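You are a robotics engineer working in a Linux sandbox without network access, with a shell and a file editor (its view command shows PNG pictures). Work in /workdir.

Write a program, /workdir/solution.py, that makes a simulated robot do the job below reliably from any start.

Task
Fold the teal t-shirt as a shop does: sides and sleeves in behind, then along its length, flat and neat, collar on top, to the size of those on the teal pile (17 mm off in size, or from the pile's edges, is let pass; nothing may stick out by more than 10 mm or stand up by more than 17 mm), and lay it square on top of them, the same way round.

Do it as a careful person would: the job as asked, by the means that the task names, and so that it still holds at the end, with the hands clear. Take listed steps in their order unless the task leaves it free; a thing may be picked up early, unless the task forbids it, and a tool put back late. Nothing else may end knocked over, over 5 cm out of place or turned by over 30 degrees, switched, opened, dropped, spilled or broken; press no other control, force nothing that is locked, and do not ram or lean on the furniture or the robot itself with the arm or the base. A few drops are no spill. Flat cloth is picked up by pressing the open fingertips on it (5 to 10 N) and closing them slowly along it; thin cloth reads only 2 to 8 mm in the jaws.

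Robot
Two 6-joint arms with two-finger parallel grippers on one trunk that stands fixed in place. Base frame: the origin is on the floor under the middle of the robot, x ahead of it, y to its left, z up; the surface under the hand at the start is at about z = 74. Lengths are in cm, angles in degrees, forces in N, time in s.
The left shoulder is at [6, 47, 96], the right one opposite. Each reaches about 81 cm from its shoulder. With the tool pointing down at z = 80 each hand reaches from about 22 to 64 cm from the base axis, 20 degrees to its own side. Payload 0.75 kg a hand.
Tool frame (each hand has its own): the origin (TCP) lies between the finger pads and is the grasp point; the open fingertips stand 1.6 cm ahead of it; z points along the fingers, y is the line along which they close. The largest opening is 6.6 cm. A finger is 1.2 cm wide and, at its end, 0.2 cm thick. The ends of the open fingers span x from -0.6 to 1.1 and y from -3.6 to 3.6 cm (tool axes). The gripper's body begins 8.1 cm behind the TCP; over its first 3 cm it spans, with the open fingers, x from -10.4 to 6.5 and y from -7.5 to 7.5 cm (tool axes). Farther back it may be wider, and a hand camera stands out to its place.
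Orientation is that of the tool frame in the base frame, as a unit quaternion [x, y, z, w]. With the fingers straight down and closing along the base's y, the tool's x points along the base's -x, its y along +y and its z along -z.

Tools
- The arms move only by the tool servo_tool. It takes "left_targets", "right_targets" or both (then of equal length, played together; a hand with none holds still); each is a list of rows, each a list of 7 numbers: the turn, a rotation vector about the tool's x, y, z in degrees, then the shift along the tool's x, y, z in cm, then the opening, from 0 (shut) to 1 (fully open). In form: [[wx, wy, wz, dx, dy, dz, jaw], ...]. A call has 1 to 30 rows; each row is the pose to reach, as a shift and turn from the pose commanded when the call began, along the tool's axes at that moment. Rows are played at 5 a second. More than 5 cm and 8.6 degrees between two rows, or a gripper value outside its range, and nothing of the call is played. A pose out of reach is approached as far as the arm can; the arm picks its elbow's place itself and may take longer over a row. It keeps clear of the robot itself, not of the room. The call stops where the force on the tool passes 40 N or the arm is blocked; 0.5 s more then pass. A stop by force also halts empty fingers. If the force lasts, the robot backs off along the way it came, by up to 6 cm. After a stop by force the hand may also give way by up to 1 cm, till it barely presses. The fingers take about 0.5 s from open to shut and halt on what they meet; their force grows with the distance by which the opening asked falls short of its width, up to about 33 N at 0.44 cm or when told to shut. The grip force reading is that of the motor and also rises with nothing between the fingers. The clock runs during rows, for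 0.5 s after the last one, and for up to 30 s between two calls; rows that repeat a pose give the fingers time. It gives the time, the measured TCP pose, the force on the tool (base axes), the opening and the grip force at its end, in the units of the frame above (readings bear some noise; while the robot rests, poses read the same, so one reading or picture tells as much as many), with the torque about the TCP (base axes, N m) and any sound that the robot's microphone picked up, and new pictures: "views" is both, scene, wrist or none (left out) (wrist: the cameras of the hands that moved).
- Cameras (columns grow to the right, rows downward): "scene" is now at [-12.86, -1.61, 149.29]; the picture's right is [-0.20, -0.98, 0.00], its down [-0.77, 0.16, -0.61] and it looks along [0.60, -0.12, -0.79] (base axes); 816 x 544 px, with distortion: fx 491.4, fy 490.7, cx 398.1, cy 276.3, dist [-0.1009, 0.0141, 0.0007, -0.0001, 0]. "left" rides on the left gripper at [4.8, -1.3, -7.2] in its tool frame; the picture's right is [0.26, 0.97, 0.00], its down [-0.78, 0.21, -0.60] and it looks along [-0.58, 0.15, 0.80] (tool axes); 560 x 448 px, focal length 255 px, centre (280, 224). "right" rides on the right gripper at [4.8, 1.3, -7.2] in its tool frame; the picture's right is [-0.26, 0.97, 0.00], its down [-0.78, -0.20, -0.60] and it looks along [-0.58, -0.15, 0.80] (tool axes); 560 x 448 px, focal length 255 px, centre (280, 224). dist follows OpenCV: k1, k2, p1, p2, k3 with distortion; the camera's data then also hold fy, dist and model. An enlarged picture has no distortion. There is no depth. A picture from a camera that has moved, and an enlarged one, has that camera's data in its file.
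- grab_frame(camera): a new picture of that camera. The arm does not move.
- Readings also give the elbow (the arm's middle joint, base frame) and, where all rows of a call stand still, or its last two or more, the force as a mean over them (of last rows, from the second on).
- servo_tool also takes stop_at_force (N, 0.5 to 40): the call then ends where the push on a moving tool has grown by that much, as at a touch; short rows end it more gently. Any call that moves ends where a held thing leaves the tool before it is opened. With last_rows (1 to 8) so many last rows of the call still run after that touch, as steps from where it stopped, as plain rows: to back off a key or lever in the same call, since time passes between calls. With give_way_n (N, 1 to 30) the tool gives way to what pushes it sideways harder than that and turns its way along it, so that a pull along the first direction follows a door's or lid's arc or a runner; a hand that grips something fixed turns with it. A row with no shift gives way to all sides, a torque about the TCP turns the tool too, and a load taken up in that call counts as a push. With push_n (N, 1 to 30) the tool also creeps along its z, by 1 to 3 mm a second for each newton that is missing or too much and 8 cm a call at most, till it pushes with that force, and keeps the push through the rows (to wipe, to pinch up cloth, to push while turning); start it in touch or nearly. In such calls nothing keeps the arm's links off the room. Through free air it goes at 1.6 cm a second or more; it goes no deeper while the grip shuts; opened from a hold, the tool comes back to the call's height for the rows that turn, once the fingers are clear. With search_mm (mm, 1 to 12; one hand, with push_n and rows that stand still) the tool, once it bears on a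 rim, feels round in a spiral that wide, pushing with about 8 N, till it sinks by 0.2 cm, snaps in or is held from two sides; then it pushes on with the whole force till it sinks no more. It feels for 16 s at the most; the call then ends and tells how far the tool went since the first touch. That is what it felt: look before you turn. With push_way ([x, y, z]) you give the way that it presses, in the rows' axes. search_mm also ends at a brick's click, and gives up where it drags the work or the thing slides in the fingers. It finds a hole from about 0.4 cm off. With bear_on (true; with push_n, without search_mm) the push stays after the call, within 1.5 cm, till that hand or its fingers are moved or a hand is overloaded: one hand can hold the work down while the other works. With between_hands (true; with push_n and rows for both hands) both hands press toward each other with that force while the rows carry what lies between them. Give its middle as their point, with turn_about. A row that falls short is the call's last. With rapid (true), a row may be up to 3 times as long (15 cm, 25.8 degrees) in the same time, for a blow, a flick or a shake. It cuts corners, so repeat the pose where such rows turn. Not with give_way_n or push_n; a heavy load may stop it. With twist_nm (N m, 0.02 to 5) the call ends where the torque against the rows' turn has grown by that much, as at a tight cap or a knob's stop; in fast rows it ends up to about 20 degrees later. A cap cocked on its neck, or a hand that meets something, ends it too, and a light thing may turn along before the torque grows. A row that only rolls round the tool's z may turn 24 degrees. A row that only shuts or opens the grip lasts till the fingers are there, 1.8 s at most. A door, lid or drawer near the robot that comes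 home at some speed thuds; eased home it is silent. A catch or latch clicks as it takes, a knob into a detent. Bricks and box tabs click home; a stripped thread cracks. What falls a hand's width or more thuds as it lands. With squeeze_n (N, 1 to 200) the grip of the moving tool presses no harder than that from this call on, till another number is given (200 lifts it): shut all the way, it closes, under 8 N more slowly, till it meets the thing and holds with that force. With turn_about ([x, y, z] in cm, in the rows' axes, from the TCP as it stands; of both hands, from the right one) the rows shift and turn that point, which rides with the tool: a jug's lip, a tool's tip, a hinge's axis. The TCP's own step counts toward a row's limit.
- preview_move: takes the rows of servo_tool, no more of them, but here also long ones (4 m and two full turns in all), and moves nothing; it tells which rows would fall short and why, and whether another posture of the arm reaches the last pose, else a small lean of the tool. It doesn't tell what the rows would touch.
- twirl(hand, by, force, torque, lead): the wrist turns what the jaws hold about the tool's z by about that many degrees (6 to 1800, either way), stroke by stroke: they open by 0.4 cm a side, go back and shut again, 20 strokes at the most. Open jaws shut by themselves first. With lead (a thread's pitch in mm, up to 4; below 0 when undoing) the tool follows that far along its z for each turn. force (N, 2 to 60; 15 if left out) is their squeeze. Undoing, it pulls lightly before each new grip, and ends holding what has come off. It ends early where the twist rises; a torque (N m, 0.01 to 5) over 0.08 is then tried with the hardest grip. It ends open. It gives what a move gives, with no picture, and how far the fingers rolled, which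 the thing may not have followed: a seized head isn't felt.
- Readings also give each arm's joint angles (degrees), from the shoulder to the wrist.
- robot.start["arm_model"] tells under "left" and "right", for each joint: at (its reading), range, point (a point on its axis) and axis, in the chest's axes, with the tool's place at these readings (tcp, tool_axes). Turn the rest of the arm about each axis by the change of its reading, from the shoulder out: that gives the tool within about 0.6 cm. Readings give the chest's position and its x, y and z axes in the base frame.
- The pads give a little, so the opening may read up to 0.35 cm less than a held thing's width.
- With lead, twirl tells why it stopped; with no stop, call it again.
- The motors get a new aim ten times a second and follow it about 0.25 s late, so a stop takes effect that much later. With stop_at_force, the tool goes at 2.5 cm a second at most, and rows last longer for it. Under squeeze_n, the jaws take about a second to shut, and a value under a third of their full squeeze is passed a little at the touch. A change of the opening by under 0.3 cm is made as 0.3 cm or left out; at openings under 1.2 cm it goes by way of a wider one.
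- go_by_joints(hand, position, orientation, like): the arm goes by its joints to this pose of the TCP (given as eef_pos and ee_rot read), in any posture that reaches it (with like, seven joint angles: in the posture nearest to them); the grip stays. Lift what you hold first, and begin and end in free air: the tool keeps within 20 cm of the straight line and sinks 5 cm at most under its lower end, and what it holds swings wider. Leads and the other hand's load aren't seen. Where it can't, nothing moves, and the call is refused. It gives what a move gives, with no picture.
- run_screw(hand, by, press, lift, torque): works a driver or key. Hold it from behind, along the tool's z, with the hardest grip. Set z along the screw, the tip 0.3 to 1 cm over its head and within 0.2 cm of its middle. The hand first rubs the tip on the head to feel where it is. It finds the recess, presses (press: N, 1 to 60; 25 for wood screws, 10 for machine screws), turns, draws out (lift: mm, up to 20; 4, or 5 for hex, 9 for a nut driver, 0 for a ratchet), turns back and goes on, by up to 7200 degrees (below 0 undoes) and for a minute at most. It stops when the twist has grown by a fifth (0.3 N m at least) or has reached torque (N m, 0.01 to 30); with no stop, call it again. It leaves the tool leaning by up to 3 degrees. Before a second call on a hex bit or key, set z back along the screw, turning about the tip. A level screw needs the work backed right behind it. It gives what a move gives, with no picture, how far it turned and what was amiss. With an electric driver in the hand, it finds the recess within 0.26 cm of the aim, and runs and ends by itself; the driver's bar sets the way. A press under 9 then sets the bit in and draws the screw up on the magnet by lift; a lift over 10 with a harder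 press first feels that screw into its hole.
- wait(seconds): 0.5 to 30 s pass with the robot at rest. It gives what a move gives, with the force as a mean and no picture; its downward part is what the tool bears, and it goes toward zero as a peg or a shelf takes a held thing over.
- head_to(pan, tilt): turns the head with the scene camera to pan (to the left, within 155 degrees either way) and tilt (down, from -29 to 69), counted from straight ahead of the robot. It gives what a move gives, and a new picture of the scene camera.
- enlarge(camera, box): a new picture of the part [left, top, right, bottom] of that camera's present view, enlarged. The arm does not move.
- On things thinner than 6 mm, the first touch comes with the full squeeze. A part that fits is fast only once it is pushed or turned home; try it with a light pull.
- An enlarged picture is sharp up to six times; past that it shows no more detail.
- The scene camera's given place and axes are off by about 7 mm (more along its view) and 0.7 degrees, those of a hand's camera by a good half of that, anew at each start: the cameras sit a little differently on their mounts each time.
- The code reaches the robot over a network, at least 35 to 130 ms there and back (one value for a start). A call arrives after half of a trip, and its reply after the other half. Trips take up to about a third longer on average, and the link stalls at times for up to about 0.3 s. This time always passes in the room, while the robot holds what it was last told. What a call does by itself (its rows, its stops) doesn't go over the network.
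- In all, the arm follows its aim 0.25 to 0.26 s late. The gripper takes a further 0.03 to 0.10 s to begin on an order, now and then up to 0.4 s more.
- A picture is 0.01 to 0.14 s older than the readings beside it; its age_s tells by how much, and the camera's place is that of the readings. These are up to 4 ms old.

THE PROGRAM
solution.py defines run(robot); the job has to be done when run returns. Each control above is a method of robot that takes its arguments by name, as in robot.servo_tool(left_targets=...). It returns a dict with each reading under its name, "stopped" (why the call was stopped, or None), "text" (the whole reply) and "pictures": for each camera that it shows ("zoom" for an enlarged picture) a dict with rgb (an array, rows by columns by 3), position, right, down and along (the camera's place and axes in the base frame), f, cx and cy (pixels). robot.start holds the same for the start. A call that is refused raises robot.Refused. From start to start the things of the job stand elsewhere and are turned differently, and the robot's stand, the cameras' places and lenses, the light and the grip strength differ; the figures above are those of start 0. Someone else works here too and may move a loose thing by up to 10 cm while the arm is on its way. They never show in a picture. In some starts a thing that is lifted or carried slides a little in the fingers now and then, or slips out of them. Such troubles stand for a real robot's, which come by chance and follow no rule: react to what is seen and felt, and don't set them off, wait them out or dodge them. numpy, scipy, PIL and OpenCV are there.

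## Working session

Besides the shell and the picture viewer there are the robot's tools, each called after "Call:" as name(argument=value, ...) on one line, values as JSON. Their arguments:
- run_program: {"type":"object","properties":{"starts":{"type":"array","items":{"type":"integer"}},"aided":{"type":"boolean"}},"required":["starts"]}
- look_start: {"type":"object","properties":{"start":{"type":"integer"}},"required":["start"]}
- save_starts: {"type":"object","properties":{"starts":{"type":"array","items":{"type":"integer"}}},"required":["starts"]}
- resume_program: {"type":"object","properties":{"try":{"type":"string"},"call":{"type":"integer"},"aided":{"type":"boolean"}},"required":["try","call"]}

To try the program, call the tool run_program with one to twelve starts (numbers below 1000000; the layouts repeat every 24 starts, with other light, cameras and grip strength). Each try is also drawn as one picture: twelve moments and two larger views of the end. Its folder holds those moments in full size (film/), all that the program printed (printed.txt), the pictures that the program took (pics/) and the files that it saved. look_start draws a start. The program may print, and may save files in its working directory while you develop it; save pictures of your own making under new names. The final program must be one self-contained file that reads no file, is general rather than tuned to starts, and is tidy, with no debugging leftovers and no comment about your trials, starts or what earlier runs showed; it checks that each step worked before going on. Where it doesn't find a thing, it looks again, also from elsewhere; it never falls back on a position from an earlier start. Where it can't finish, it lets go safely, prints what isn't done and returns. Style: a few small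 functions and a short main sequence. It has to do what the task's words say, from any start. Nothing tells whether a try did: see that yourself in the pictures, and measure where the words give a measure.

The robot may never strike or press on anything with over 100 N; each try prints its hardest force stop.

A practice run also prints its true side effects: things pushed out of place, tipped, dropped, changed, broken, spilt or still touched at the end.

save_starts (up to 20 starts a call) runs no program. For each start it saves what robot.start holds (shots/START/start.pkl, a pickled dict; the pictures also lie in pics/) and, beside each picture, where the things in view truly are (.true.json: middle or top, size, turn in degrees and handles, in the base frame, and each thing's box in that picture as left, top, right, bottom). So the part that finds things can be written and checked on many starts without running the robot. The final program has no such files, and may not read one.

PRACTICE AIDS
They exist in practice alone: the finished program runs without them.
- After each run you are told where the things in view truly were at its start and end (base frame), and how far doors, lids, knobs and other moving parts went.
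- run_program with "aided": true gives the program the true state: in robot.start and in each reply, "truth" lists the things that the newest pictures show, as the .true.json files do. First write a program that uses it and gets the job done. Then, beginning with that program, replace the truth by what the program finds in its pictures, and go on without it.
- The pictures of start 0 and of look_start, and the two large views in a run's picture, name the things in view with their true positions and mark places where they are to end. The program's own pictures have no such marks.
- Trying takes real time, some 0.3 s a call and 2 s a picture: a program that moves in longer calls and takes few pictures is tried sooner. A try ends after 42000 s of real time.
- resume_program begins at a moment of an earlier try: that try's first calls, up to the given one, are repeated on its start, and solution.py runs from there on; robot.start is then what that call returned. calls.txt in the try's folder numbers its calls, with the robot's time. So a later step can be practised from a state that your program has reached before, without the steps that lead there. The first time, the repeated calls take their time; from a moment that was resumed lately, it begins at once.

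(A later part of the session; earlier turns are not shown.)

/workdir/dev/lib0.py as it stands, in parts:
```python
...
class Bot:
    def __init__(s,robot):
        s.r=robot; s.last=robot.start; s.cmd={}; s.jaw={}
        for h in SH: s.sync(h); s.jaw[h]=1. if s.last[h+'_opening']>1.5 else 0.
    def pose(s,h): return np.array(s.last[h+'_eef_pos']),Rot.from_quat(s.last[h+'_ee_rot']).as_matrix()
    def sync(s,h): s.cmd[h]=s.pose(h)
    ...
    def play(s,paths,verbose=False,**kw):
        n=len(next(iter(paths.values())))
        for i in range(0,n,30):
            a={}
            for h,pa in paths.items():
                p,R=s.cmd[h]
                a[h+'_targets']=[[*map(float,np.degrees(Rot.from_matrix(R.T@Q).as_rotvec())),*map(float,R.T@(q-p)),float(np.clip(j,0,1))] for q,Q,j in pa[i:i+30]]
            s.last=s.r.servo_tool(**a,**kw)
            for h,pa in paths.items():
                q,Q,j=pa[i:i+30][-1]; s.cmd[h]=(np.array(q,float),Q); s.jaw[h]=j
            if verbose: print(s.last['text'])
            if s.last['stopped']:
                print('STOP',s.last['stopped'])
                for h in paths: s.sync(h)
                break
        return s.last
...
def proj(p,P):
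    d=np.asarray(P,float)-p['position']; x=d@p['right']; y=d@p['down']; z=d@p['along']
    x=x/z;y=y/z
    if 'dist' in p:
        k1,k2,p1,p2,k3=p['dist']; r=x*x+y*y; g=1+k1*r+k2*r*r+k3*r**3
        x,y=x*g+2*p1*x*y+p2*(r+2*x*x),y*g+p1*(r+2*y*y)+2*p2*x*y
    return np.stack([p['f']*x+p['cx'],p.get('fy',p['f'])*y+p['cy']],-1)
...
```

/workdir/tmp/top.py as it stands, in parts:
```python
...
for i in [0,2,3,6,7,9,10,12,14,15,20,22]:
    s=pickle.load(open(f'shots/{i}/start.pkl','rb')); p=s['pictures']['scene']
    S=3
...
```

View /workdir/tmp/a.jpg

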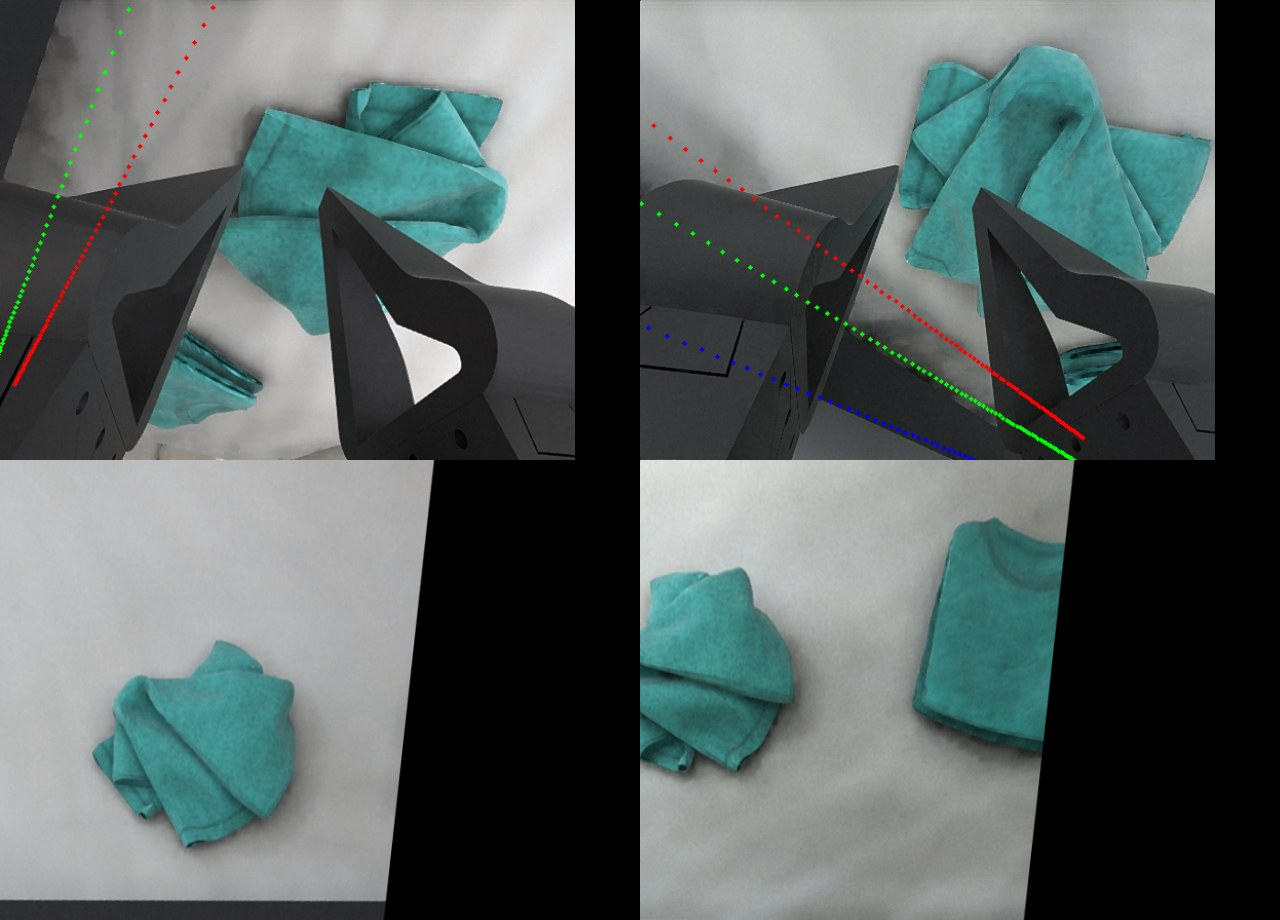

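```bash
cd /workdir
cat > dev/core.py <<'E'
import cv2
import numpy as np
from scipy.optimize import least_squares
from scipy.spatial.transform import Rotation

TABLE = 74.0
SHOULDER = {"left": np.array([6.0, 47.0, 96.0]), "right": np.array([6.0, -47.0, 96.0])}
PARK = {"left": (24, 64, 112), "right": (24, -64, 112)}
HAND, TIP, JAW, REACH = 20.0, 1.6, 6.6, 58.5
SCALE, FAR, NEAR, LEFT, RIGHT = 10, 92, 18, 66, -70
UP = np.array([0.0, 0.0, 1.0])


def log(*a):
    pass


def dump(*a):
    pass


class Trouble(Exception):
    """A step did not work out."""


# ---------------------------------------------------------------- geometry

def norm(v):
    return np.linalg.norm(v, axis=-1)


def unit(v):
    return np.asarray(v, float) / (norm(v) + 1e-9)


def way(degrees):
    return np.array([np.cos(np.radians(degrees)), np.sin(np.radians(degrees))])


def angle(v):
    return np.degrees(np.arctan2(v[1], v[0]))


def wrap(degrees, period=360):
    return (degrees + period / 2) % period - period / 2


def at(xy, height):
    return np.array([xy[0], xy[1], TABLE + height])


def turn(axis, degrees):
    return Rotation.from_rotvec(np.asarray(axis, float) * degrees, degrees=True).as_matrix()


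def tool(yaw, lean=0.0):
    """Fingers down, closing across the direction yaw and leaning toward it."""
    return turn(UP, yaw) @ turn([0, -1, 0], lean) @ np.diag([-1.0, 1.0, -1.0])


def bearing(hand, p):
    return angle(np.asarray(p)[:2] - SHOULDER[hand][:2])


def within_reach(hand, tip, R):
    """The pose nearest to the one asked for that the arm reaches, by leaning the tool outward."""
    out = tip - SHOULDER[hand]
    far = min(norm(out), REACH + HAND + TIP - 0.3)
    out = unit(out)
    need = np.arccos(np.clip((far ** 2 + (HAND + TIP) ** 2 - REACH ** 2) / (2 * far * (HAND + TIP)), -1, 1))
    excess = np.arccos(np.clip(out @ R[:, 2], -1, 1)) - need
    if excess > 0:
        R = turn(unit(np.cross(R[:, 2], out)), np.degrees(excess)) @ R
    return SHOULDER[hand] + far * out, R


def pinch_pose(hand, xy, closing):
    """A reachable orientation with level fingertips that close nearly along the direction given."""
    options = []
    ahead = bearing(hand, xy)
    for yaw in ahead + np.arange(-90, 91, 3):
        for lean in range(0, 46, 2):
            R = tool(yaw, lean)
            if norm(at(xy, 0) - (HAND + TIP) * R[:, 2] - SHOULDER[hand]) < REACH - 0.4:
                options.append((abs(wrap(yaw + 90 - closing, 180)) + lean + 4 * max(0, lean - 30), R))
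                break
    if not options:
        raise Trouble("the cloth is out of reach")
    return min(options, key=lambda o: o[0])[1]


# -------------------------------------------------------------------- arms

class Arms:
    """Moves the fingertips along waypoints (place, orientation, opening) in the base frame."""

    def __init__(self, robot):
        self.robot, self.reply = robot, robot.start
        self.offset = {h: np.zeros(3) for h in SHOULDER}
        self.aim = {h: (*self.pose(h), float(self.opening(h) > 1.5)) for h in SHOULDER}

    def pose(self, hand):
        R = Rotation.from_quat(self.reply[hand + "_ee_rot"]).as_matrix()
        return self.reply[hand + "_eef_pos"] + TIP * R[:, 2] + self.offset[hand], R

    def opening(self, hand):
        return self.reply[hand + "_opening"]

    def holds(self, hand):
        return self.aim[hand][2] == 0 and self.opening(hand) > 0.06

    def sample(self, paths, step):
        """Rows along the waypoints, each as long as the step and the servo allow."""
        rows, last = [], {h: self.aim[h] for h in paths}
        for k in range(len(next(iter(paths.values())))):
            fine = {}
            for h, path in paths.items():
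                (p, R, jaw), (q, Q, goal) = last[h], path[k]
                q, Q = within_reach(h, np.asarray(q, float), Q)
                spin = Rotation.from_matrix(R.T @ Q).as_rotvec()
                fine[h] = [(*within_reach(h, p + (q - p) * t, R @ Rotation.from_rotvec(spin * t).as_matrix()), goal)
                           for t in np.linspace(0, 1, 121)]
                last[h] = fine[h][-1]
            cost = np.max([np.maximum(norm(np.diff([f[0] for f in poses], axis=0)) / step, np.degrees(
                (Rotation.from_matrix([f[1] for f in poses[:-1]]).inv()
                 * Rotation.from_matrix([f[1] for f in poses[1:]])).magnitude()) / 7) for poses in fine.values()], 0)
            spent = np.cumsum(cost + 1e-9)
            count = int(np.ceil(spent[-1]))
            for i in range(1, count + 1):
                j = 120 if i == count else 1 + np.abs(spent - spent[-1] * i / count).argmin()
                rows.append({h: fine[h][j] for h in paths})
        return rows

    def move(self, paths, step=4.2, **options):
        """Plays the paths together; tells whether they ran to their end."""
        rows = self.sample(paths, step)
        for i in range(0, len(rows), 30):
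            targets = {}
            for h in paths:
                p, R, _ = self.aim[h]
                targets[h + "_targets"] = [
                    [*Rotation.from_matrix(R.T @ Q).as_rotvec(degrees=True).tolist(),
                     *(R.T @ (q - TIP * Q[:, 2] - p + TIP * R[:, 2])).tolist(), float(jaw)]
                    for q, Q, jaw in (row[h] for row in rows[i:i + 30])]
            self.reply = self.robot.servo_tool(**targets, **options)
            self.aim.update(rows[i:i + 30][-1])
            log("move", self, paths)
            if self.reply["stopped"] or "short" in self.reply["text"]:
                self.aim.update({h: (*self.pose(h), self.aim[h][2]) for h in paths})
                if self.reply["stopped"]:
                    return False
        return True

    def shifted(self, hand, by, jaw=None):
        p, R, now = self.aim[hand]
        return p + by, R, now if jaw is None else jaw

    def park(self, *hands):
        paths = {}
        for h in hands:
            p, R, _ = self.aim[h]
            paths[h] = [(at(p, max(p[2] - TABLE, 20)), R, 1), (PARK[h], tool(bearing(h, PARK[h]) / 2), 1)]
        self.move(paths)

    def pinch(self, spots, opening=4.6, press=7.0, floor=0.0):
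        """Presses the open fingertips on the cloth at each hand's (place, closing direction) and shuts them."""
        R = {h: pinch_pose(h, *spot) for h, spot in spots.items()}
        jaw = opening / JAW
        touch = {h: at(spots[h][0], floor + 0.25 + 1.1 * norm(R[h][:2, 2])) for h in spots}
        self.move({h: [(at(self.aim[h][0], max(self.aim[h][0][2] - TABLE, 10 + floor)), self.aim[h][1], jaw),
                       (touch[h] + 10 * UP, R[h], jaw), (touch[h] + 4 * UP, R[h], jaw),
                       (touch[h] + 1.8 * UP, R[h], jaw)] for h in spots})
        down = {}
        for h in spots:
            stiffness = 40000 / norm(touch[h][:2] - SHOULDER[h][:2]) ** 2
            lag = np.clip(self.pose(h)[0] - self.aim[h][0], -1, 1)
            down[h] = touch[h] - lag - press / stiffness * UP
        self.move({h: [(down[h], R[h], jaw)] for h in spots}, step=1.8)
        self.move({h: [(down[h], R[h], 0)] for h in spots})
        self.move({h: [(touch[h] + 0.5 * UP, R[h], 0), (touch[h] + 1.0 * UP, R[h], 0),
                       (touch[h] + 2.5 * UP, R[h], 0)] for h in spots}, views="wrist")
        return all(self.holds(h) for h in spots)

    def release(self, *hands):
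        self.move({h: [self.shifted(h, 0, 0.6), self.shifted(h, 0.1 * UP, 0.6), self.shifted(h, 9 * UP, 0.6)]
                   for h in hands})


# ------------------------------------------------------------------ camera

def project(picture, points):
    seen = (np.asarray(points, float) - picture["position"]) @ np.array(
        [picture["right"], picture["down"], picture["along"]]).T
    x, y = seen[..., 0] / seen[..., 2], seen[..., 1] / seen[..., 2]
    k1, k2 = picture.get("dist", (0, 0))[:2]
    r = x * x + y * y
    gain = picture["f"] * (1 + k1 * r + k2 * r * r)
    return np.stack([gain * x + picture["cx"], gain * y + picture["cy"]], -1)


def corrected(picture, error):
    axes = np.array([picture["right"], picture["down"], picture["along"]])
    right, down, along = Rotation.from_rotvec(error[:3], degrees=True).as_matrix() @ axes
    return dict(picture, position=picture["position"] + error[3:6] @ axes, right=right, down=down, along=along)


def teal(rgb):
    r, g, b = cv2.GaussianBlur(rgb, (3, 3), 0).astype(np.float32).transpose(2, 0, 1)
    return ((g + b) * 0.39 - r > 4) & (b > 0.7 * g) & (b < 1.25 * g)


def to_table(pixels):
    return np.array([FAR, LEFT]) - np.asarray(pixels, float)[..., ::-1] / SCALE


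def to_map(xy):
    return (np.array([FAR, LEFT]) - np.asarray(xy, float))[..., ::-1] * SCALE


def find_fingertips(picture, tips):
    """The pixels of both open fingertips, near where they are expected."""
    rgb = cv2.GaussianBlur(picture["rgb"], (3, 3), 0)
    grey = rgb.max(2)
    body = np.percentile(grey[~teal(rgb)], 8)
    dark = (grey < body + 0.4 * (np.percentile(grey, 90) - body)) & ~teal(rgb)
    dark = cv2.morphologyEx(dark.astype(np.uint8), cv2.MORPH_OPEN, np.ones((2, 2)))
    _, labels, stats, _ = cv2.connectedComponentsWithStats(dark)
    points = np.argwhere(np.isin(labels, np.flatnonzero(stats[:, 4] > 1500)[1:]))[:, ::-1].astype(float)
    expected = project(picture, tips)
    gap = expected[1] - expected[0]
    down = unit(project(picture, tips[0] - UP) - expected[0])
    u, v = np.linalg.solve(np.array([gap, down]).T, (points - expected[0]).T)
    best = None
    for shift in np.arange(-0.5, 0.5, 0.01):
        sides = [np.flatnonzero((np.abs(u - k - shift) < 0.04) & (v < 0.7 * norm(gap))) for k in (0, 1)]
        if all(len(s) for s in sides):
            ends = [s[v[s] > v[s].max() - 2.5] for s in sides]
            depth = min(v[e].mean() for e in ends) + 0.3 * max(v[e].mean() for e in ends)
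            if best is None or depth > best[0]:
                best = depth, np.array([points[e].mean(0) for e in ends])
    return best and best[1]


class Eye:
    """The head camera, matched to the arms by looking at their fingertips."""

    def __init__(self, robot):
        self.robot, self.error = robot, np.zeros(12)
        self.scene = robot.head_to(pan=0, tilt=50)["pictures"]["scene"]

    def picture(self, points):
        pixels = project(corrected(self.scene, self.error), points)
        box = np.clip([pixels.min(0), pixels.max(0)], 0, self.scene["rgb"].shape[1::-1]).ravel()
        reply = self.robot.enlarge(camera="scene", box=box.tolist())
        self.reply = reply
        return corrected(reply["pictures"]["zoom"], self.error)

    def from_above(self, x=(22, 88), y=(-62, 62), height=0.3):
        """The table as seen from straight above, SCALE pixels to the centimetre."""
        picture = self.picture([at((a, b), 0) for a in x for b in y])
        xy = to_table(np.stack(np.meshgrid(np.arange((LEFT - RIGHT) * SCALE), np.arange((FAR - NEAR) * SCALE)), -1))
        pixels = project(picture, np.dstack([xy, np.full(xy.shape[:2], TABLE + height)])).astype(np.float32)
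        return cv2.remap(picture["rgb"], pixels[..., 0], pixels[..., 1], cv2.INTER_LINEAR)

    def calibrate(self, arms):
        sights = []
        for hand, places in (("left", [(33, 42), (60, 44), (52, 19), (33, 9)]),
                             ("right", [(31, 0), (56, -24), (38, -38)])):
            for xy in places:
                R = tool(angle(np.subtract(xy, self.scene["position"][:2])))
                arms.move({hand: [(at(xy, 14), R, 1), (at(xy, 9), R, 1), (at(xy, 9), R, 1)]})
                p, R = arms.pose(hand)
                tips = np.array([p + R @ [0.9, side * (arms.opening(hand) / 2 + 0.1), 0] for side in (-1, 1)])
                picture = self.picture([p + [a, b, 0] for a in (-5, 5) for b in (-9, 9)])
                found = find_fingertips(picture, tips)
                if found is not None:
                    sights.append((hand, tips, picture, found))
            arms.park(hand)

        def misfit(e):
            gaps = [(project(corrected(picture, e), tips + (e[6:9] if hand == "left" else e[9:])) - found).ravel()
                    * 90 / picture["f"] / 0.2 for hand, tips, picture, found in sights]
            return np.concatenate(gaps + [e / np.repeat([1.5, 1.5, 0.4, 0.4], 3)])

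        if len(sights) < 4:
            raise Trouble("the fingertips cannot be seen")
        self.error = least_squares(misfit, self.error, loss="soft_l1").x
        dump("cal", sights, self.error, misfit(self.error))
        for hand, offset in (("left", self.error[6:9]), ("right", self.error[9:])):
            arms.offset[hand] = offset * [1, 1, 0]
            arms.aim[hand] = arms.shifted(hand, arms.offset[hand])


def outlines(mask, least=60):
    mask = cv2.morphologyEx(mask.astype(np.uint8), cv2.MORPH_OPEN, np.ones((5, 5)))
    found = cv2.findContours(mask, cv2.RETR_EXTERNAL, cv2.CHAIN_APPROX_NONE)[0]
    return [to_table(c[:, 0]) for c in sorted(found, key=cv2.contourArea, reverse=True)
            if cv2.contourArea(c) > least * SCALE ** 2]


def area(outline):
    return cv2.contourArea(np.float32(outline))


def filled(outline, grow=0.0):
    mask = np.zeros(((FAR - NEAR) * SCALE, (LEFT - RIGHT) * SCALE), np.uint8)
    pixels = [np.int32(np.round(to_map(outline)))]
    cv2.fillPoly(mask, pixels, 1)
    if grow:
        cv2.polylines(mask, pixels, True, 1, int(2 * grow * SCALE))
    return mask > 0


def squareness(outline):
    return area(outline) / np.prod(cv2.minAreaRect(np.float32(outline))[1])


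def split_heap_and_pile(mask):
    """The outlines of the heap and of the pile, even where they touch."""
    parts = outlines(mask, 150)
    if len(parts) == 1:
        mask = filled(parts[0])
        depth = cv2.distanceTransform(mask.astype(np.uint8), cv2.DIST_L2, 5)
        for core in np.arange(1, 9, 0.25):
            cores = outlines(depth > core * SCALE, 2)
            if len(cores) > 1:
                a, b = (cv2.distanceTransform(np.uint8(~filled(c)), cv2.DIST_L2, 5) for c in cores[:2])
                parts = outlines(mask & (a < b))[:1] + outlines(mask & (a > b))[:1]
                break
    if len(parts) < 2:
        raise Trouble("the t-shirt and the pile are not both in view")
    return sorted(parts[:2], key=squareness)


def inward(outline, point):
    return unit(outline[norm(outline - point) < 4.5].mean(0) - point)


def corner_spot(outline, point, inset=1.9):
    into = inward(outline, point)
    return point + inset * into, angle(into)
E
cat > dev/hooks.py <<'E'
import os,pickle,time,numpy as np,cv2
import core
from scipy.spatial.transform import Rotation
START=int(os.getcwd().split('start')[-1].split('_')[0]) if 'start' in os.getcwd() else -1
T0=time.time(); LOG=open('log.txt','w'); N=[0]
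np.set_printoptions(suppress=True,linewidth=200,precision=2)
def log(*a):
    if a and isinstance(a[0],str) and a[0]=='move':
        arms=a[1]; r=arms.reply; s=f"  t={r['time']:.1f}"
        for h in a[2]:
            p,R=arms.pose(h); q,Q,j=arms.aim[h]
            s+=f" | {h[0]} {np.round(q-[0,0,74],1)} e{np.round(p-q,1)} lean{np.degrees(np.arccos(np.clip(-Q[2,2],-1,1))):.0f} F{np.round(r[h+'_ft_force']).astype(int)} o{r[h+'_opening']:.2f} g{r[h+'_gripper_force']:.0f}"
        extra=[l for l in r['text'].split('\n') if not l.startswith(('time','left_','right_','chest','head','left joints','right joints'))]
        print(s,*extra,file=LOG,flush=True)
    else: print(f'[{time.time()-T0:.0f}]',*a,file=LOG,flush=True)
def dump(tag,*a):
    N[0]+=1; name=f'{N[0]:02d}_{tag}'
    if isinstance(a[0],np.ndarray) and a[0].ndim==3:
        cv2.imwrite(name+'.png',a[0][...,::-1]); a=a[1:]
    pickle.dump(a,open(name+'.pkl','wb')); log('dump',name)
core.log=log; core.dump=dump
def truth(rep):
    for t in rep.get('truth',[]):
        if t['name']=='teal t-shirt': return t
E
cat > tmp/t.py <<'E'
import sys; sys.path.insert(0,'/workdir/dev')
from core import *
import pickle,time
class R: pass
r=R(); r.start=pickle.load(open('/workdir/shots/0/start.pkl','rb'))
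a=Arms(r); t=time.time()
for path in [[(at((62,48),57),tool(0),0),(at((27,2),4),tool(-60),0)],[(at((31,-4),55),tool(60),0)]]:
    rows=a.sample({'left':path},4.2)
    P=np.array([x['left'][0]-1.6*x['left'][1][:,2] for x in rows]); Q=Rotation.from_matrix([x['left'][1] for x in rows])
    print(len(rows),norm(np.diff(P,axis=0)).max(),np.degrees((Q[:-1].inv()*Q[1:]).magnitude()).max(),time.time()-t)
import glob
for s in range(24):
    sc=pickle.load(open(f'/workdir/shots/{s}/start.pkl','rb'))['pictures']['scene']
    xy = to_table(np.stack(np.meshgrid(np.arange((LEFT - RIGHT) * SCALE), np.arange((FAR - NEAR) * SCALE)), -1))
    px = project(sc, np.dstack([xy, np.full(xy.shape[:2], 74.3)])).astype(np.float32)
    top=cv2.remap(sc["rgb"], px[..., 0], px[..., 1], cv2.INTER_LINEAR)
    try:
        h,p=split_heap_and_pile(teal(top)); print(s,h.mean(0).round(),p.mean(0).round(),round(squareness(h),2),round(squareness(p),2),end=' | ')
    except Trouble as e: print(s,e)
E
python3 tmp/t.py
```

```text
34 4.552802297277189 4.890021589083747 0.01323390007019043
12 2.9403672723883014 6.8762713425524735 0.020564556121826172
0 [39. -2.] [ 41. -36.] 0.72 0.92 | 1 [41. -3.] [ 41. -26.] 0.72 0.92 | 2 [44. 14.] [ 41. -23.] 0.72 0.92 | 3 [47. -3.] [ 50. -45.] 0.72 0.92 | 4 [44. -1.] [ 49. -31.] 0.72 0.92 | 5 [52.  2.] [ 44. -28.] 0.73 0.93 | 6 [ 58. -23.] [49. 11.] 0.68 0.72 | 7 [ 46. -10.] [ 38. -36.] 0.72 0.92 | 8 [47. -2.] [ 43. -30.] 0.73 0.92 | 9 [57.  7.] [ 45. -31.] 0.73 0.91 | 10 [47. 14.] [ 52. -20.] 0.73 0.83 | 11 [48. -7.] [ 41. -35.] 0.72 0.91 | 12 [44. -5.] [ 51. -26.] 0.72 0.88 | 13 [ 56. -24.] [52.  7.] 0.66 0.72 | 14 [45. -0.] [ 47. -26.] 0.72 0.92 | 15 [ 56. -12.] [56.  9.] 0.64 0.74 | 16 [43.  8.] [ 42. -31.] 0.72 0.91 | 17 [48. 13.] [ 49. -26.] 0.72 0.92 | 18 [44. 11.] [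 52. -21.] 0.72 0.8 | 19 [53.  8.] [ 46. -30.] 0.73 0.92 | 20 [48. -9.] [ 43. -40.] 0.73 0.92 | 21 [47. -2.] [ 45. -46.] 0.72 0.92 | 22 [40.  9.] [ 54. -20.] 0.73 0.74 | 23 [48.  8.] [ 43. -23.] 0.73 0.92 | 
```

```bash
cd /workdir; ls; ls dev runs; cat dev/core.py
```

```text
dev
pics
runs
shots
solution.py
start0
tmp
dev:
__pycache__
core.py
hooks.py
lib0.py
mont.py

runs:
002_start1
004_start0
005_start0
005_start24
005_start48
005_start72
006_start0
006_start1
006_start10
006_start11
006_start16
006_start17
006_start2
006_start3
006_start4
006_start5
006_start7
006_start8
import cv2
import numpy as np
from scipy.optimize import least_squares
from scipy.spatial.transform import Rotation

TABLE = 74.0
SHOULDER = {"left": np.array([6.0, 47.0, 96.0]), "right": np.array([6.0, -47.0, 96.0])}
PARK = {"left": (24, 64, 112), "right": (24, -64, 112)}
HAND, TIP, JAW, REACH = 20.0, 1.6, 6.6, 58.5
SCALE, FAR, NEAR, LEFT, RIGHT = 10, 92, 18, 66, -70
UP = np.array([0.0, 0.0, 1.0])


def log(*a):
    pass


def dump(*a):
    pass


class Trouble(Exception):
    """A step did not work out."""


# ---------------------------------------------------------------- geometry

def norm(v):
    return np.linalg.norm(v, axis=-1)


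def unit(v):
    return np.asarray(v, float) / (norm(v) + 1e-9)


def way(degrees):
    return np.array([np.cos(np.radians(degrees)), np.sin(np.radians(degrees))])


def angle(v):
    return np.degrees(np.arctan2(v[1], v[0]))


def wrap(degrees, period=360):
    return (degrees + period / 2) % period - period / 2


def at(xy, height):
    return np.array([xy[0], xy[1], TABLE + height])


def turn(axis, degrees):
    return Rotation.from_rotvec(np.asarray(axis, float) * degrees, degrees=True).as_matrix()


def tool(yaw, lean=0.0):
    """Fingers down, closing across the direction yaw and leaning toward it."""
    return turn(UP, yaw) @ turn([0, -1, 0], lean) @ np.diag([-1.0, 1.0, -1.0])


def bearing(hand, p):
    return angle(np.asarray(p)[:2] - SHOULDER[hand][:2])


def within_reach(hand, tip, R):
    """The pose nearest to the one asked for that the arm reaches, by leaning the tool outward."""
    out = tip - SHOULDER[hand]
    far = min(norm(out), REACH + HAND + TIP - 0.3)
    out = unit(out)
    need = np.arccos(np.clip((far ** 2 + (HAND + TIP) ** 2 - REACH ** 2) / (2 * far * (HAND + TIP)), -1, 1))
    excess = np.arccos(np.clip(out @ R[:, 2], -1, 1)) - need
    if excess > 0:
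        R = turn(unit(np.cross(R[:, 2], out)), np.degrees(excess)) @ R
    return SHOULDER[hand] + far * out, R


def pinch_pose(hand, xy, closing):
    """A reachable orientation with level fingertips that close nearly along the direction given."""
    options = []
    ahead = bearing(hand, xy)
    for yaw in ahead + np.arange(-90, 91, 3):
        for lean in range(0, 46, 2):
            R = tool(yaw, lean)
            if norm(at(xy, 0) - (HAND + TIP) * R[:, 2] - SHOULDER[hand]) < REACH - 0.4:
                options.append((abs(wrap(yaw + 90 - closing, 180)) + lean + 4 * max(0, lean - 30), R))
                break
    if not options:
        raise Trouble("the cloth is out of reach")
    return min(options, key=lambda o: o[0])[1]


# -------------------------------------------------------------------- arms

class Arms:
    """Moves the fingertips along waypoints (place, orientation, opening) in the base frame."""

    def __init__(self, robot):
        self.robot, self.reply = robot, robot.start
        self.offset = {h: np.zeros(3) for h in SHOULDER}
        self.aim = {h: (*self.pose(h), float(self.opening(h) > 1.5)) for h in SHOULDER}

    def pose(self, hand):
        R = Rotation.from_quat(self.reply[hand + "_ee_rot"]).as_matrix()
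        return self.reply[hand + "_eef_pos"] + TIP * R[:, 2] + self.offset[hand], R

    def opening(self, hand):
        return self.reply[hand + "_opening"]

    def holds(self, hand):
        return self.aim[hand][2] == 0 and self.opening(hand) > 0.06

    def sample(self, paths, step):
        """Rows along the waypoints, each as long as the step and the servo allow."""
        rows, last = [], {h: self.aim[h] for h in paths}
        for k in range(len(next(iter(paths.values())))):
            fine = {}
            for h, path in paths.items():
                (p, R, jaw), (q, Q, goal) = last[h], path[k]
                q, Q = within_reach(h, np.asarray(q, float), Q)
                spin = Rotation.from_matrix(R.T @ Q).as_rotvec()
                fine[h] = [(*within_reach(h, p + (q - p) * t, R @ Rotation.from_rotvec(spin * t).as_matrix()), goal)
                           for t in np.linspace(0, 1, 121)]
                last[h] = fine[h][-1]
            cost = np.max([np.maximum(norm(np.diff([f[0] for f in poses], axis=0)) / step, np.degrees(
                (Rotation.from_matrix([f[1] for f in poses[:-1]]).inv()
                 * Rotation.from_matrix([f[1] for f in poses[1:]])).magnitude()) / 7) for poses in fine.values()], 0)
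            spent = np.cumsum(cost + 1e-9)
            count = int(np.ceil(spent[-1]))
            for i in range(1, count + 1):
                j = 120 if i == count else 1 + np.abs(spent - spent[-1] * i / count).argmin()
                rows.append({h: fine[h][j] for h in paths})
        return rows

    def move(self, paths, step=4.2, **options):
        """Plays the paths together; tells whether they ran to their end."""
        rows = self.sample(paths, step)
        for i in range(0, len(rows), 30):
            targets = {}
            for h in paths:
                p, R, _ = self.aim[h]
                targets[h + "_targets"] = [
                    [*Rotation.from_matrix(R.T @ Q).as_rotvec(degrees=True).tolist(),
                     *(R.T @ (q - TIP * Q[:, 2] - p + TIP * R[:, 2])).tolist(), float(jaw)]
                    for q, Q, jaw in (row[h] for row in rows[i:i + 30])]
            self.reply = self.robot.servo_tool(**targets, **options)
            self.aim.update(rows[i:i + 30][-1])
            log("move", self, paths)
            if self.reply["stopped"] or "short" in self.reply["text"]:
                self.aim.update({h: (*self.pose(h), self.aim[h][2]) for h in paths})
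                if self.reply["stopped"]:
                    return False
        return True

    def shifted(self, hand, by, jaw=None):
        p, R, now = self.aim[hand]
        return p + by, R, now if jaw is None else jaw

    def park(self, *hands):
        paths = {}
        for h in hands:
            p, R, _ = self.aim[h]
            paths[h] = [(at(p, max(p[2] - TABLE, 20)), R, 1), (PARK[h], tool(bearing(h, PARK[h]) / 2), 1)]
        self.move(paths)

    def pinch(self, spots, opening=4.6, press=7.0, floor=0.0):
        """Presses the open fingertips on the cloth at each hand's (place, closing direction) and shuts them."""
        R = {h: pinch_pose(h, *spot) for h, spot in spots.items()}
        jaw = opening / JAW
        touch = {h: at(spots[h][0], floor + 0.25 + 1.1 * norm(R[h][:2, 2])) for h in spots}
        self.move({h: [(at(self.aim[h][0], max(self.aim[h][0][2] - TABLE, 10 + floor)), self.aim[h][1], jaw),
                       (touch[h] + 10 * UP, R[h], jaw), (touch[h] + 4 * UP, R[h], jaw),
                       (touch[h] + 1.8 * UP, R[h], jaw)] for h in spots})
        down = {}
        for h in spots:
            stiffness = 40000 / norm(touch[h][:2] - SHOULDER[h][:2]) ** 2
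            lag = np.clip(self.pose(h)[0] - self.aim[h][0], -1, 1)
            down[h] = touch[h] - lag - press / stiffness * UP
        self.move({h: [(down[h], R[h], jaw)] for h in spots}, step=1.8)
        self.move({h: [(down[h], R[h], 0)] for h in spots})
        self.move({h: [(touch[h] + 0.5 * UP, R[h], 0), (touch[h] + 1.0 * UP, R[h], 0),
                       (touch[h] + 2.5 * UP, R[h], 0)] for h in spots}, views="wrist")
        return all(self.holds(h) for h in spots)

    def release(self, *hands):
        self.move({h: [self.shifted(h, 0, 0.6), self.shifted(h, 0.1 * UP, 0.6), self.shifted(h, 9 * UP, 0.6)]
                   for h in hands})


# ------------------------------------------------------------------ camera

def project(picture, points):
    seen = (np.asarray(points, float) - picture["position"]) @ np.array(
        [picture["right"], picture["down"], picture["along"]]).T
    x, y = seen[..., 0] / seen[..., 2], seen[..., 1] / seen[..., 2]
    k1, k2 = picture.get("dist", (0, 0))[:2]
    r = x * x + y * y
    gain = picture["f"] * (1 + k1 * r + k2 * r * r)
    return np.stack([gain * x + picture["cx"], gain * y + picture["cy"]], -1)


def corrected(picture, error):
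    axes = np.array([picture["right"], picture["down"], picture["along"]])
    right, down, along = Rotation.from_rotvec(error[:3], degrees=True).as_matrix() @ axes
    return dict(picture, position=picture["position"] + error[3:6] @ axes, right=right, down=down, along=along)


def teal(rgb):
    r, g, b = cv2.GaussianBlur(rgb, (3, 3), 0).astype(np.float32).transpose(2, 0, 1)
    return ((g + b) * 0.39 - r > 4) & (b > 0.7 * g) & (b < 1.25 * g)


def to_table(pixels):
    return np.array([FAR, LEFT]) - np.asarray(pixels, float)[..., ::-1] / SCALE


def to_map(xy):
    return (np.array([FAR, LEFT]) - np.asarray(xy, float))[..., ::-1] * SCALE


def find_fingertips(picture, tips):
    """The pixels of both open fingertips, near where they are expected."""
    rgb = cv2.GaussianBlur(picture["rgb"], (3, 3), 0)
    grey = rgb.max(2)
    body = np.percentile(grey[~teal(rgb)], 8)
    dark = (grey < body + 0.4 * (np.percentile(grey, 90) - body)) & ~teal(rgb)
    dark = cv2.morphologyEx(dark.astype(np.uint8), cv2.MORPH_OPEN, np.ones((2, 2)))
    _, labels, stats, _ = cv2.connectedComponentsWithStats(dark)
    points = np.argwhere(np.isin(labels, np.flatnonzero(stats[:, 4] > 1500)[1:]))[:, ::-1].astype(float)
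    expected = project(picture, tips)
    gap = expected[1] - expected[0]
    down = unit(project(picture, tips[0] - UP) - expected[0])
    u, v = np.linalg.solve(np.array([gap, down]).T, (points - expected[0]).T)
    best = None
    for shift in np.arange(-0.5, 0.5, 0.01):
        sides = [np.flatnonzero((np.abs(u - k - shift) < 0.04) & (v < 0.7 * norm(gap))) for k in (0, 1)]
        if all(len(s) for s in sides):
            ends = [s[v[s] > v[s].max() - 2.5] for s in sides]
            depth = min(v[e].mean() for e in ends) + 0.3 * max(v[e].mean() for e in ends)
            if best is None or depth > best[0]:
                best = depth, np.array([points[e].mean(0) for e in ends])


class Eye:
    """The head camera, matched to the arms by looking at their fingertips."""

    def __init__(self, robot):
        self.robot, self.error = robot, np.zeros(12)
        self.scene = robot.head_to(pan=0, tilt=50)["pictures"]["scene"]

    def picture(self, points):
        pixels = project(corrected(self.scene, self.error), points)
        box = np.clip([pixels.min(0), pixels.max(0)], 0, self.scene["rgb"].shape[1::-1]).ravel()
        reply = self.robot.enlarge(camera="scene", box=box.tolist())
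        self.reply = reply
        return corrected(reply["pictures"]["zoom"], self.error)

    def from_above(self, x=(22, 88), y=(-62, 62), height=0.3):
        """The table as seen from straight above, SCALE pixels to the centimetre."""
        picture = self.picture([at((a, b), 0) for a in x for b in y])
        xy = to_table(np.stack(np.meshgrid(np.arange((LEFT - RIGHT) * SCALE), np.arange((FAR - NEAR) * SCALE)), -1))
        pixels = project(picture, np.dstack([xy, np.full(xy.shape[:2], TABLE + height)])).astype(np.float32)
        return cv2.remap(picture["rgb"], pixels[..., 0], pixels[..., 1], cv2.INTER_LINEAR)

    def calibrate(self, arms):
        sights = []
        for hand, places in (("left", [(33, 42), (60, 44), (52, 19), (33, 9)]),
                             ("right", [(31, 0), (56, -24), (38, -38)])):
            for xy in places:
                R = tool(angle(np.subtract(xy, self.scene["position"][:2])))
                arms.move({hand: [(at(xy, 14), R, 1), (at(xy, 9), R, 1), (at(xy, 9), R, 1)]})
                p, R = arms.pose(hand)
                tips = np.array([p + R @ [0.9, side * (arms.opening(hand) / 2 + 0.1), 0] for side in (-1, 1)])
                picture = self.picture([p + [a, b, 0] for a in (-5, 5) for b in (-9, 9)])
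                found = find_fingertips(picture, tips)
                if found is not None:
                    sights.append((hand, tips, picture, found))
            arms.park(hand)

        def misfit(e):
            gaps = [(project(corrected(picture, e), tips + (e[6:9] if hand == "left" else e[9:])) - found).ravel()
                    * 90 / picture["f"] / 0.2 for hand, tips, picture, found in sights]
            return np.concatenate(gaps + [e / np.repeat([1.5, 1.5, 0.4, 0.4], 3)])

        if len(sights) < 4:
            raise Trouble("the fingertips cannot be seen")
        self.error = least_squares(misfit, self.error, loss="soft_l1").x
        dump("cal", sights, self.error, misfit(self.error))
        for hand, offset in (("left", self.error[6:9]), ("right", self.error[9:])):
            arms.offset[hand] = offset * [1, 1, 0]
            arms.aim[hand] = arms.shifted(hand, arms.offset[hand])


def outlines(mask, least=60):
    mask = cv2.morphologyEx(mask.astype(np.uint8), cv2.MORPH_OPEN, np.ones((5, 5)))
    found = cv2.findContours(mask, cv2.RETR_EXTERNAL, cv2.CHAIN_APPROX_NONE)[0]
    return [to_table(c[:, 0]) for c in sorted(found, key=cv2.contourArea, reverse=True)
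            if cv2.contourArea(c) > least * SCALE ** 2]


def area(outline):
    return cv2.contourArea(np.float32(outline))


def filled(outline, grow=0.0):
    mask = np.zeros(((FAR - NEAR) * SCALE, (LEFT - RIGHT) * SCALE), np.uint8)
    pixels = [np.int32(np.round(to_map(outline)))]
    cv2.fillPoly(mask, pixels, 1)
    if grow:
        cv2.polylines(mask, pixels, True, 1, int(2 * grow * SCALE))
    return mask > 0


def squareness(outline):
    return area(outline) / np.prod(cv2.minAreaRect(np.float32(outline))[1])


def split_heap_and_pile(mask):
    """The outlines of the heap and of the pile, even where they touch."""
    parts = outlines(mask, 150)
    if len(parts) == 1:
        mask = filled(parts[0])
        depth = cv2.distanceTransform(mask.astype(np.uint8), cv2.DIST_L2, 5)
        for core in np.arange(1, 9, 0.25):
            cores = outlines(depth > core * SCALE, 2)
            if len(cores) > 1:
                a, b = (cv2.distanceTransform(np.uint8(~filled(c)), cv2.DIST_L2, 5) for c in cores[:2])
                parts = outlines(mask & (a < b))[:1] + outlines(mask & (a > b))[:1]
                break
    if len(parts) < 2:
        raise Trouble("the t-shirt and the pile are not both in view")
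    return sorted(parts[:2], key=squareness)


def inward(outline, point):
    return unit(outline[norm(outline - point) < 4.5].mean(0) - point)


def corner_spot(outline, point, inset=1.9):
    into = inward(outline, point)
    return point + inset * into, angle(into)
```

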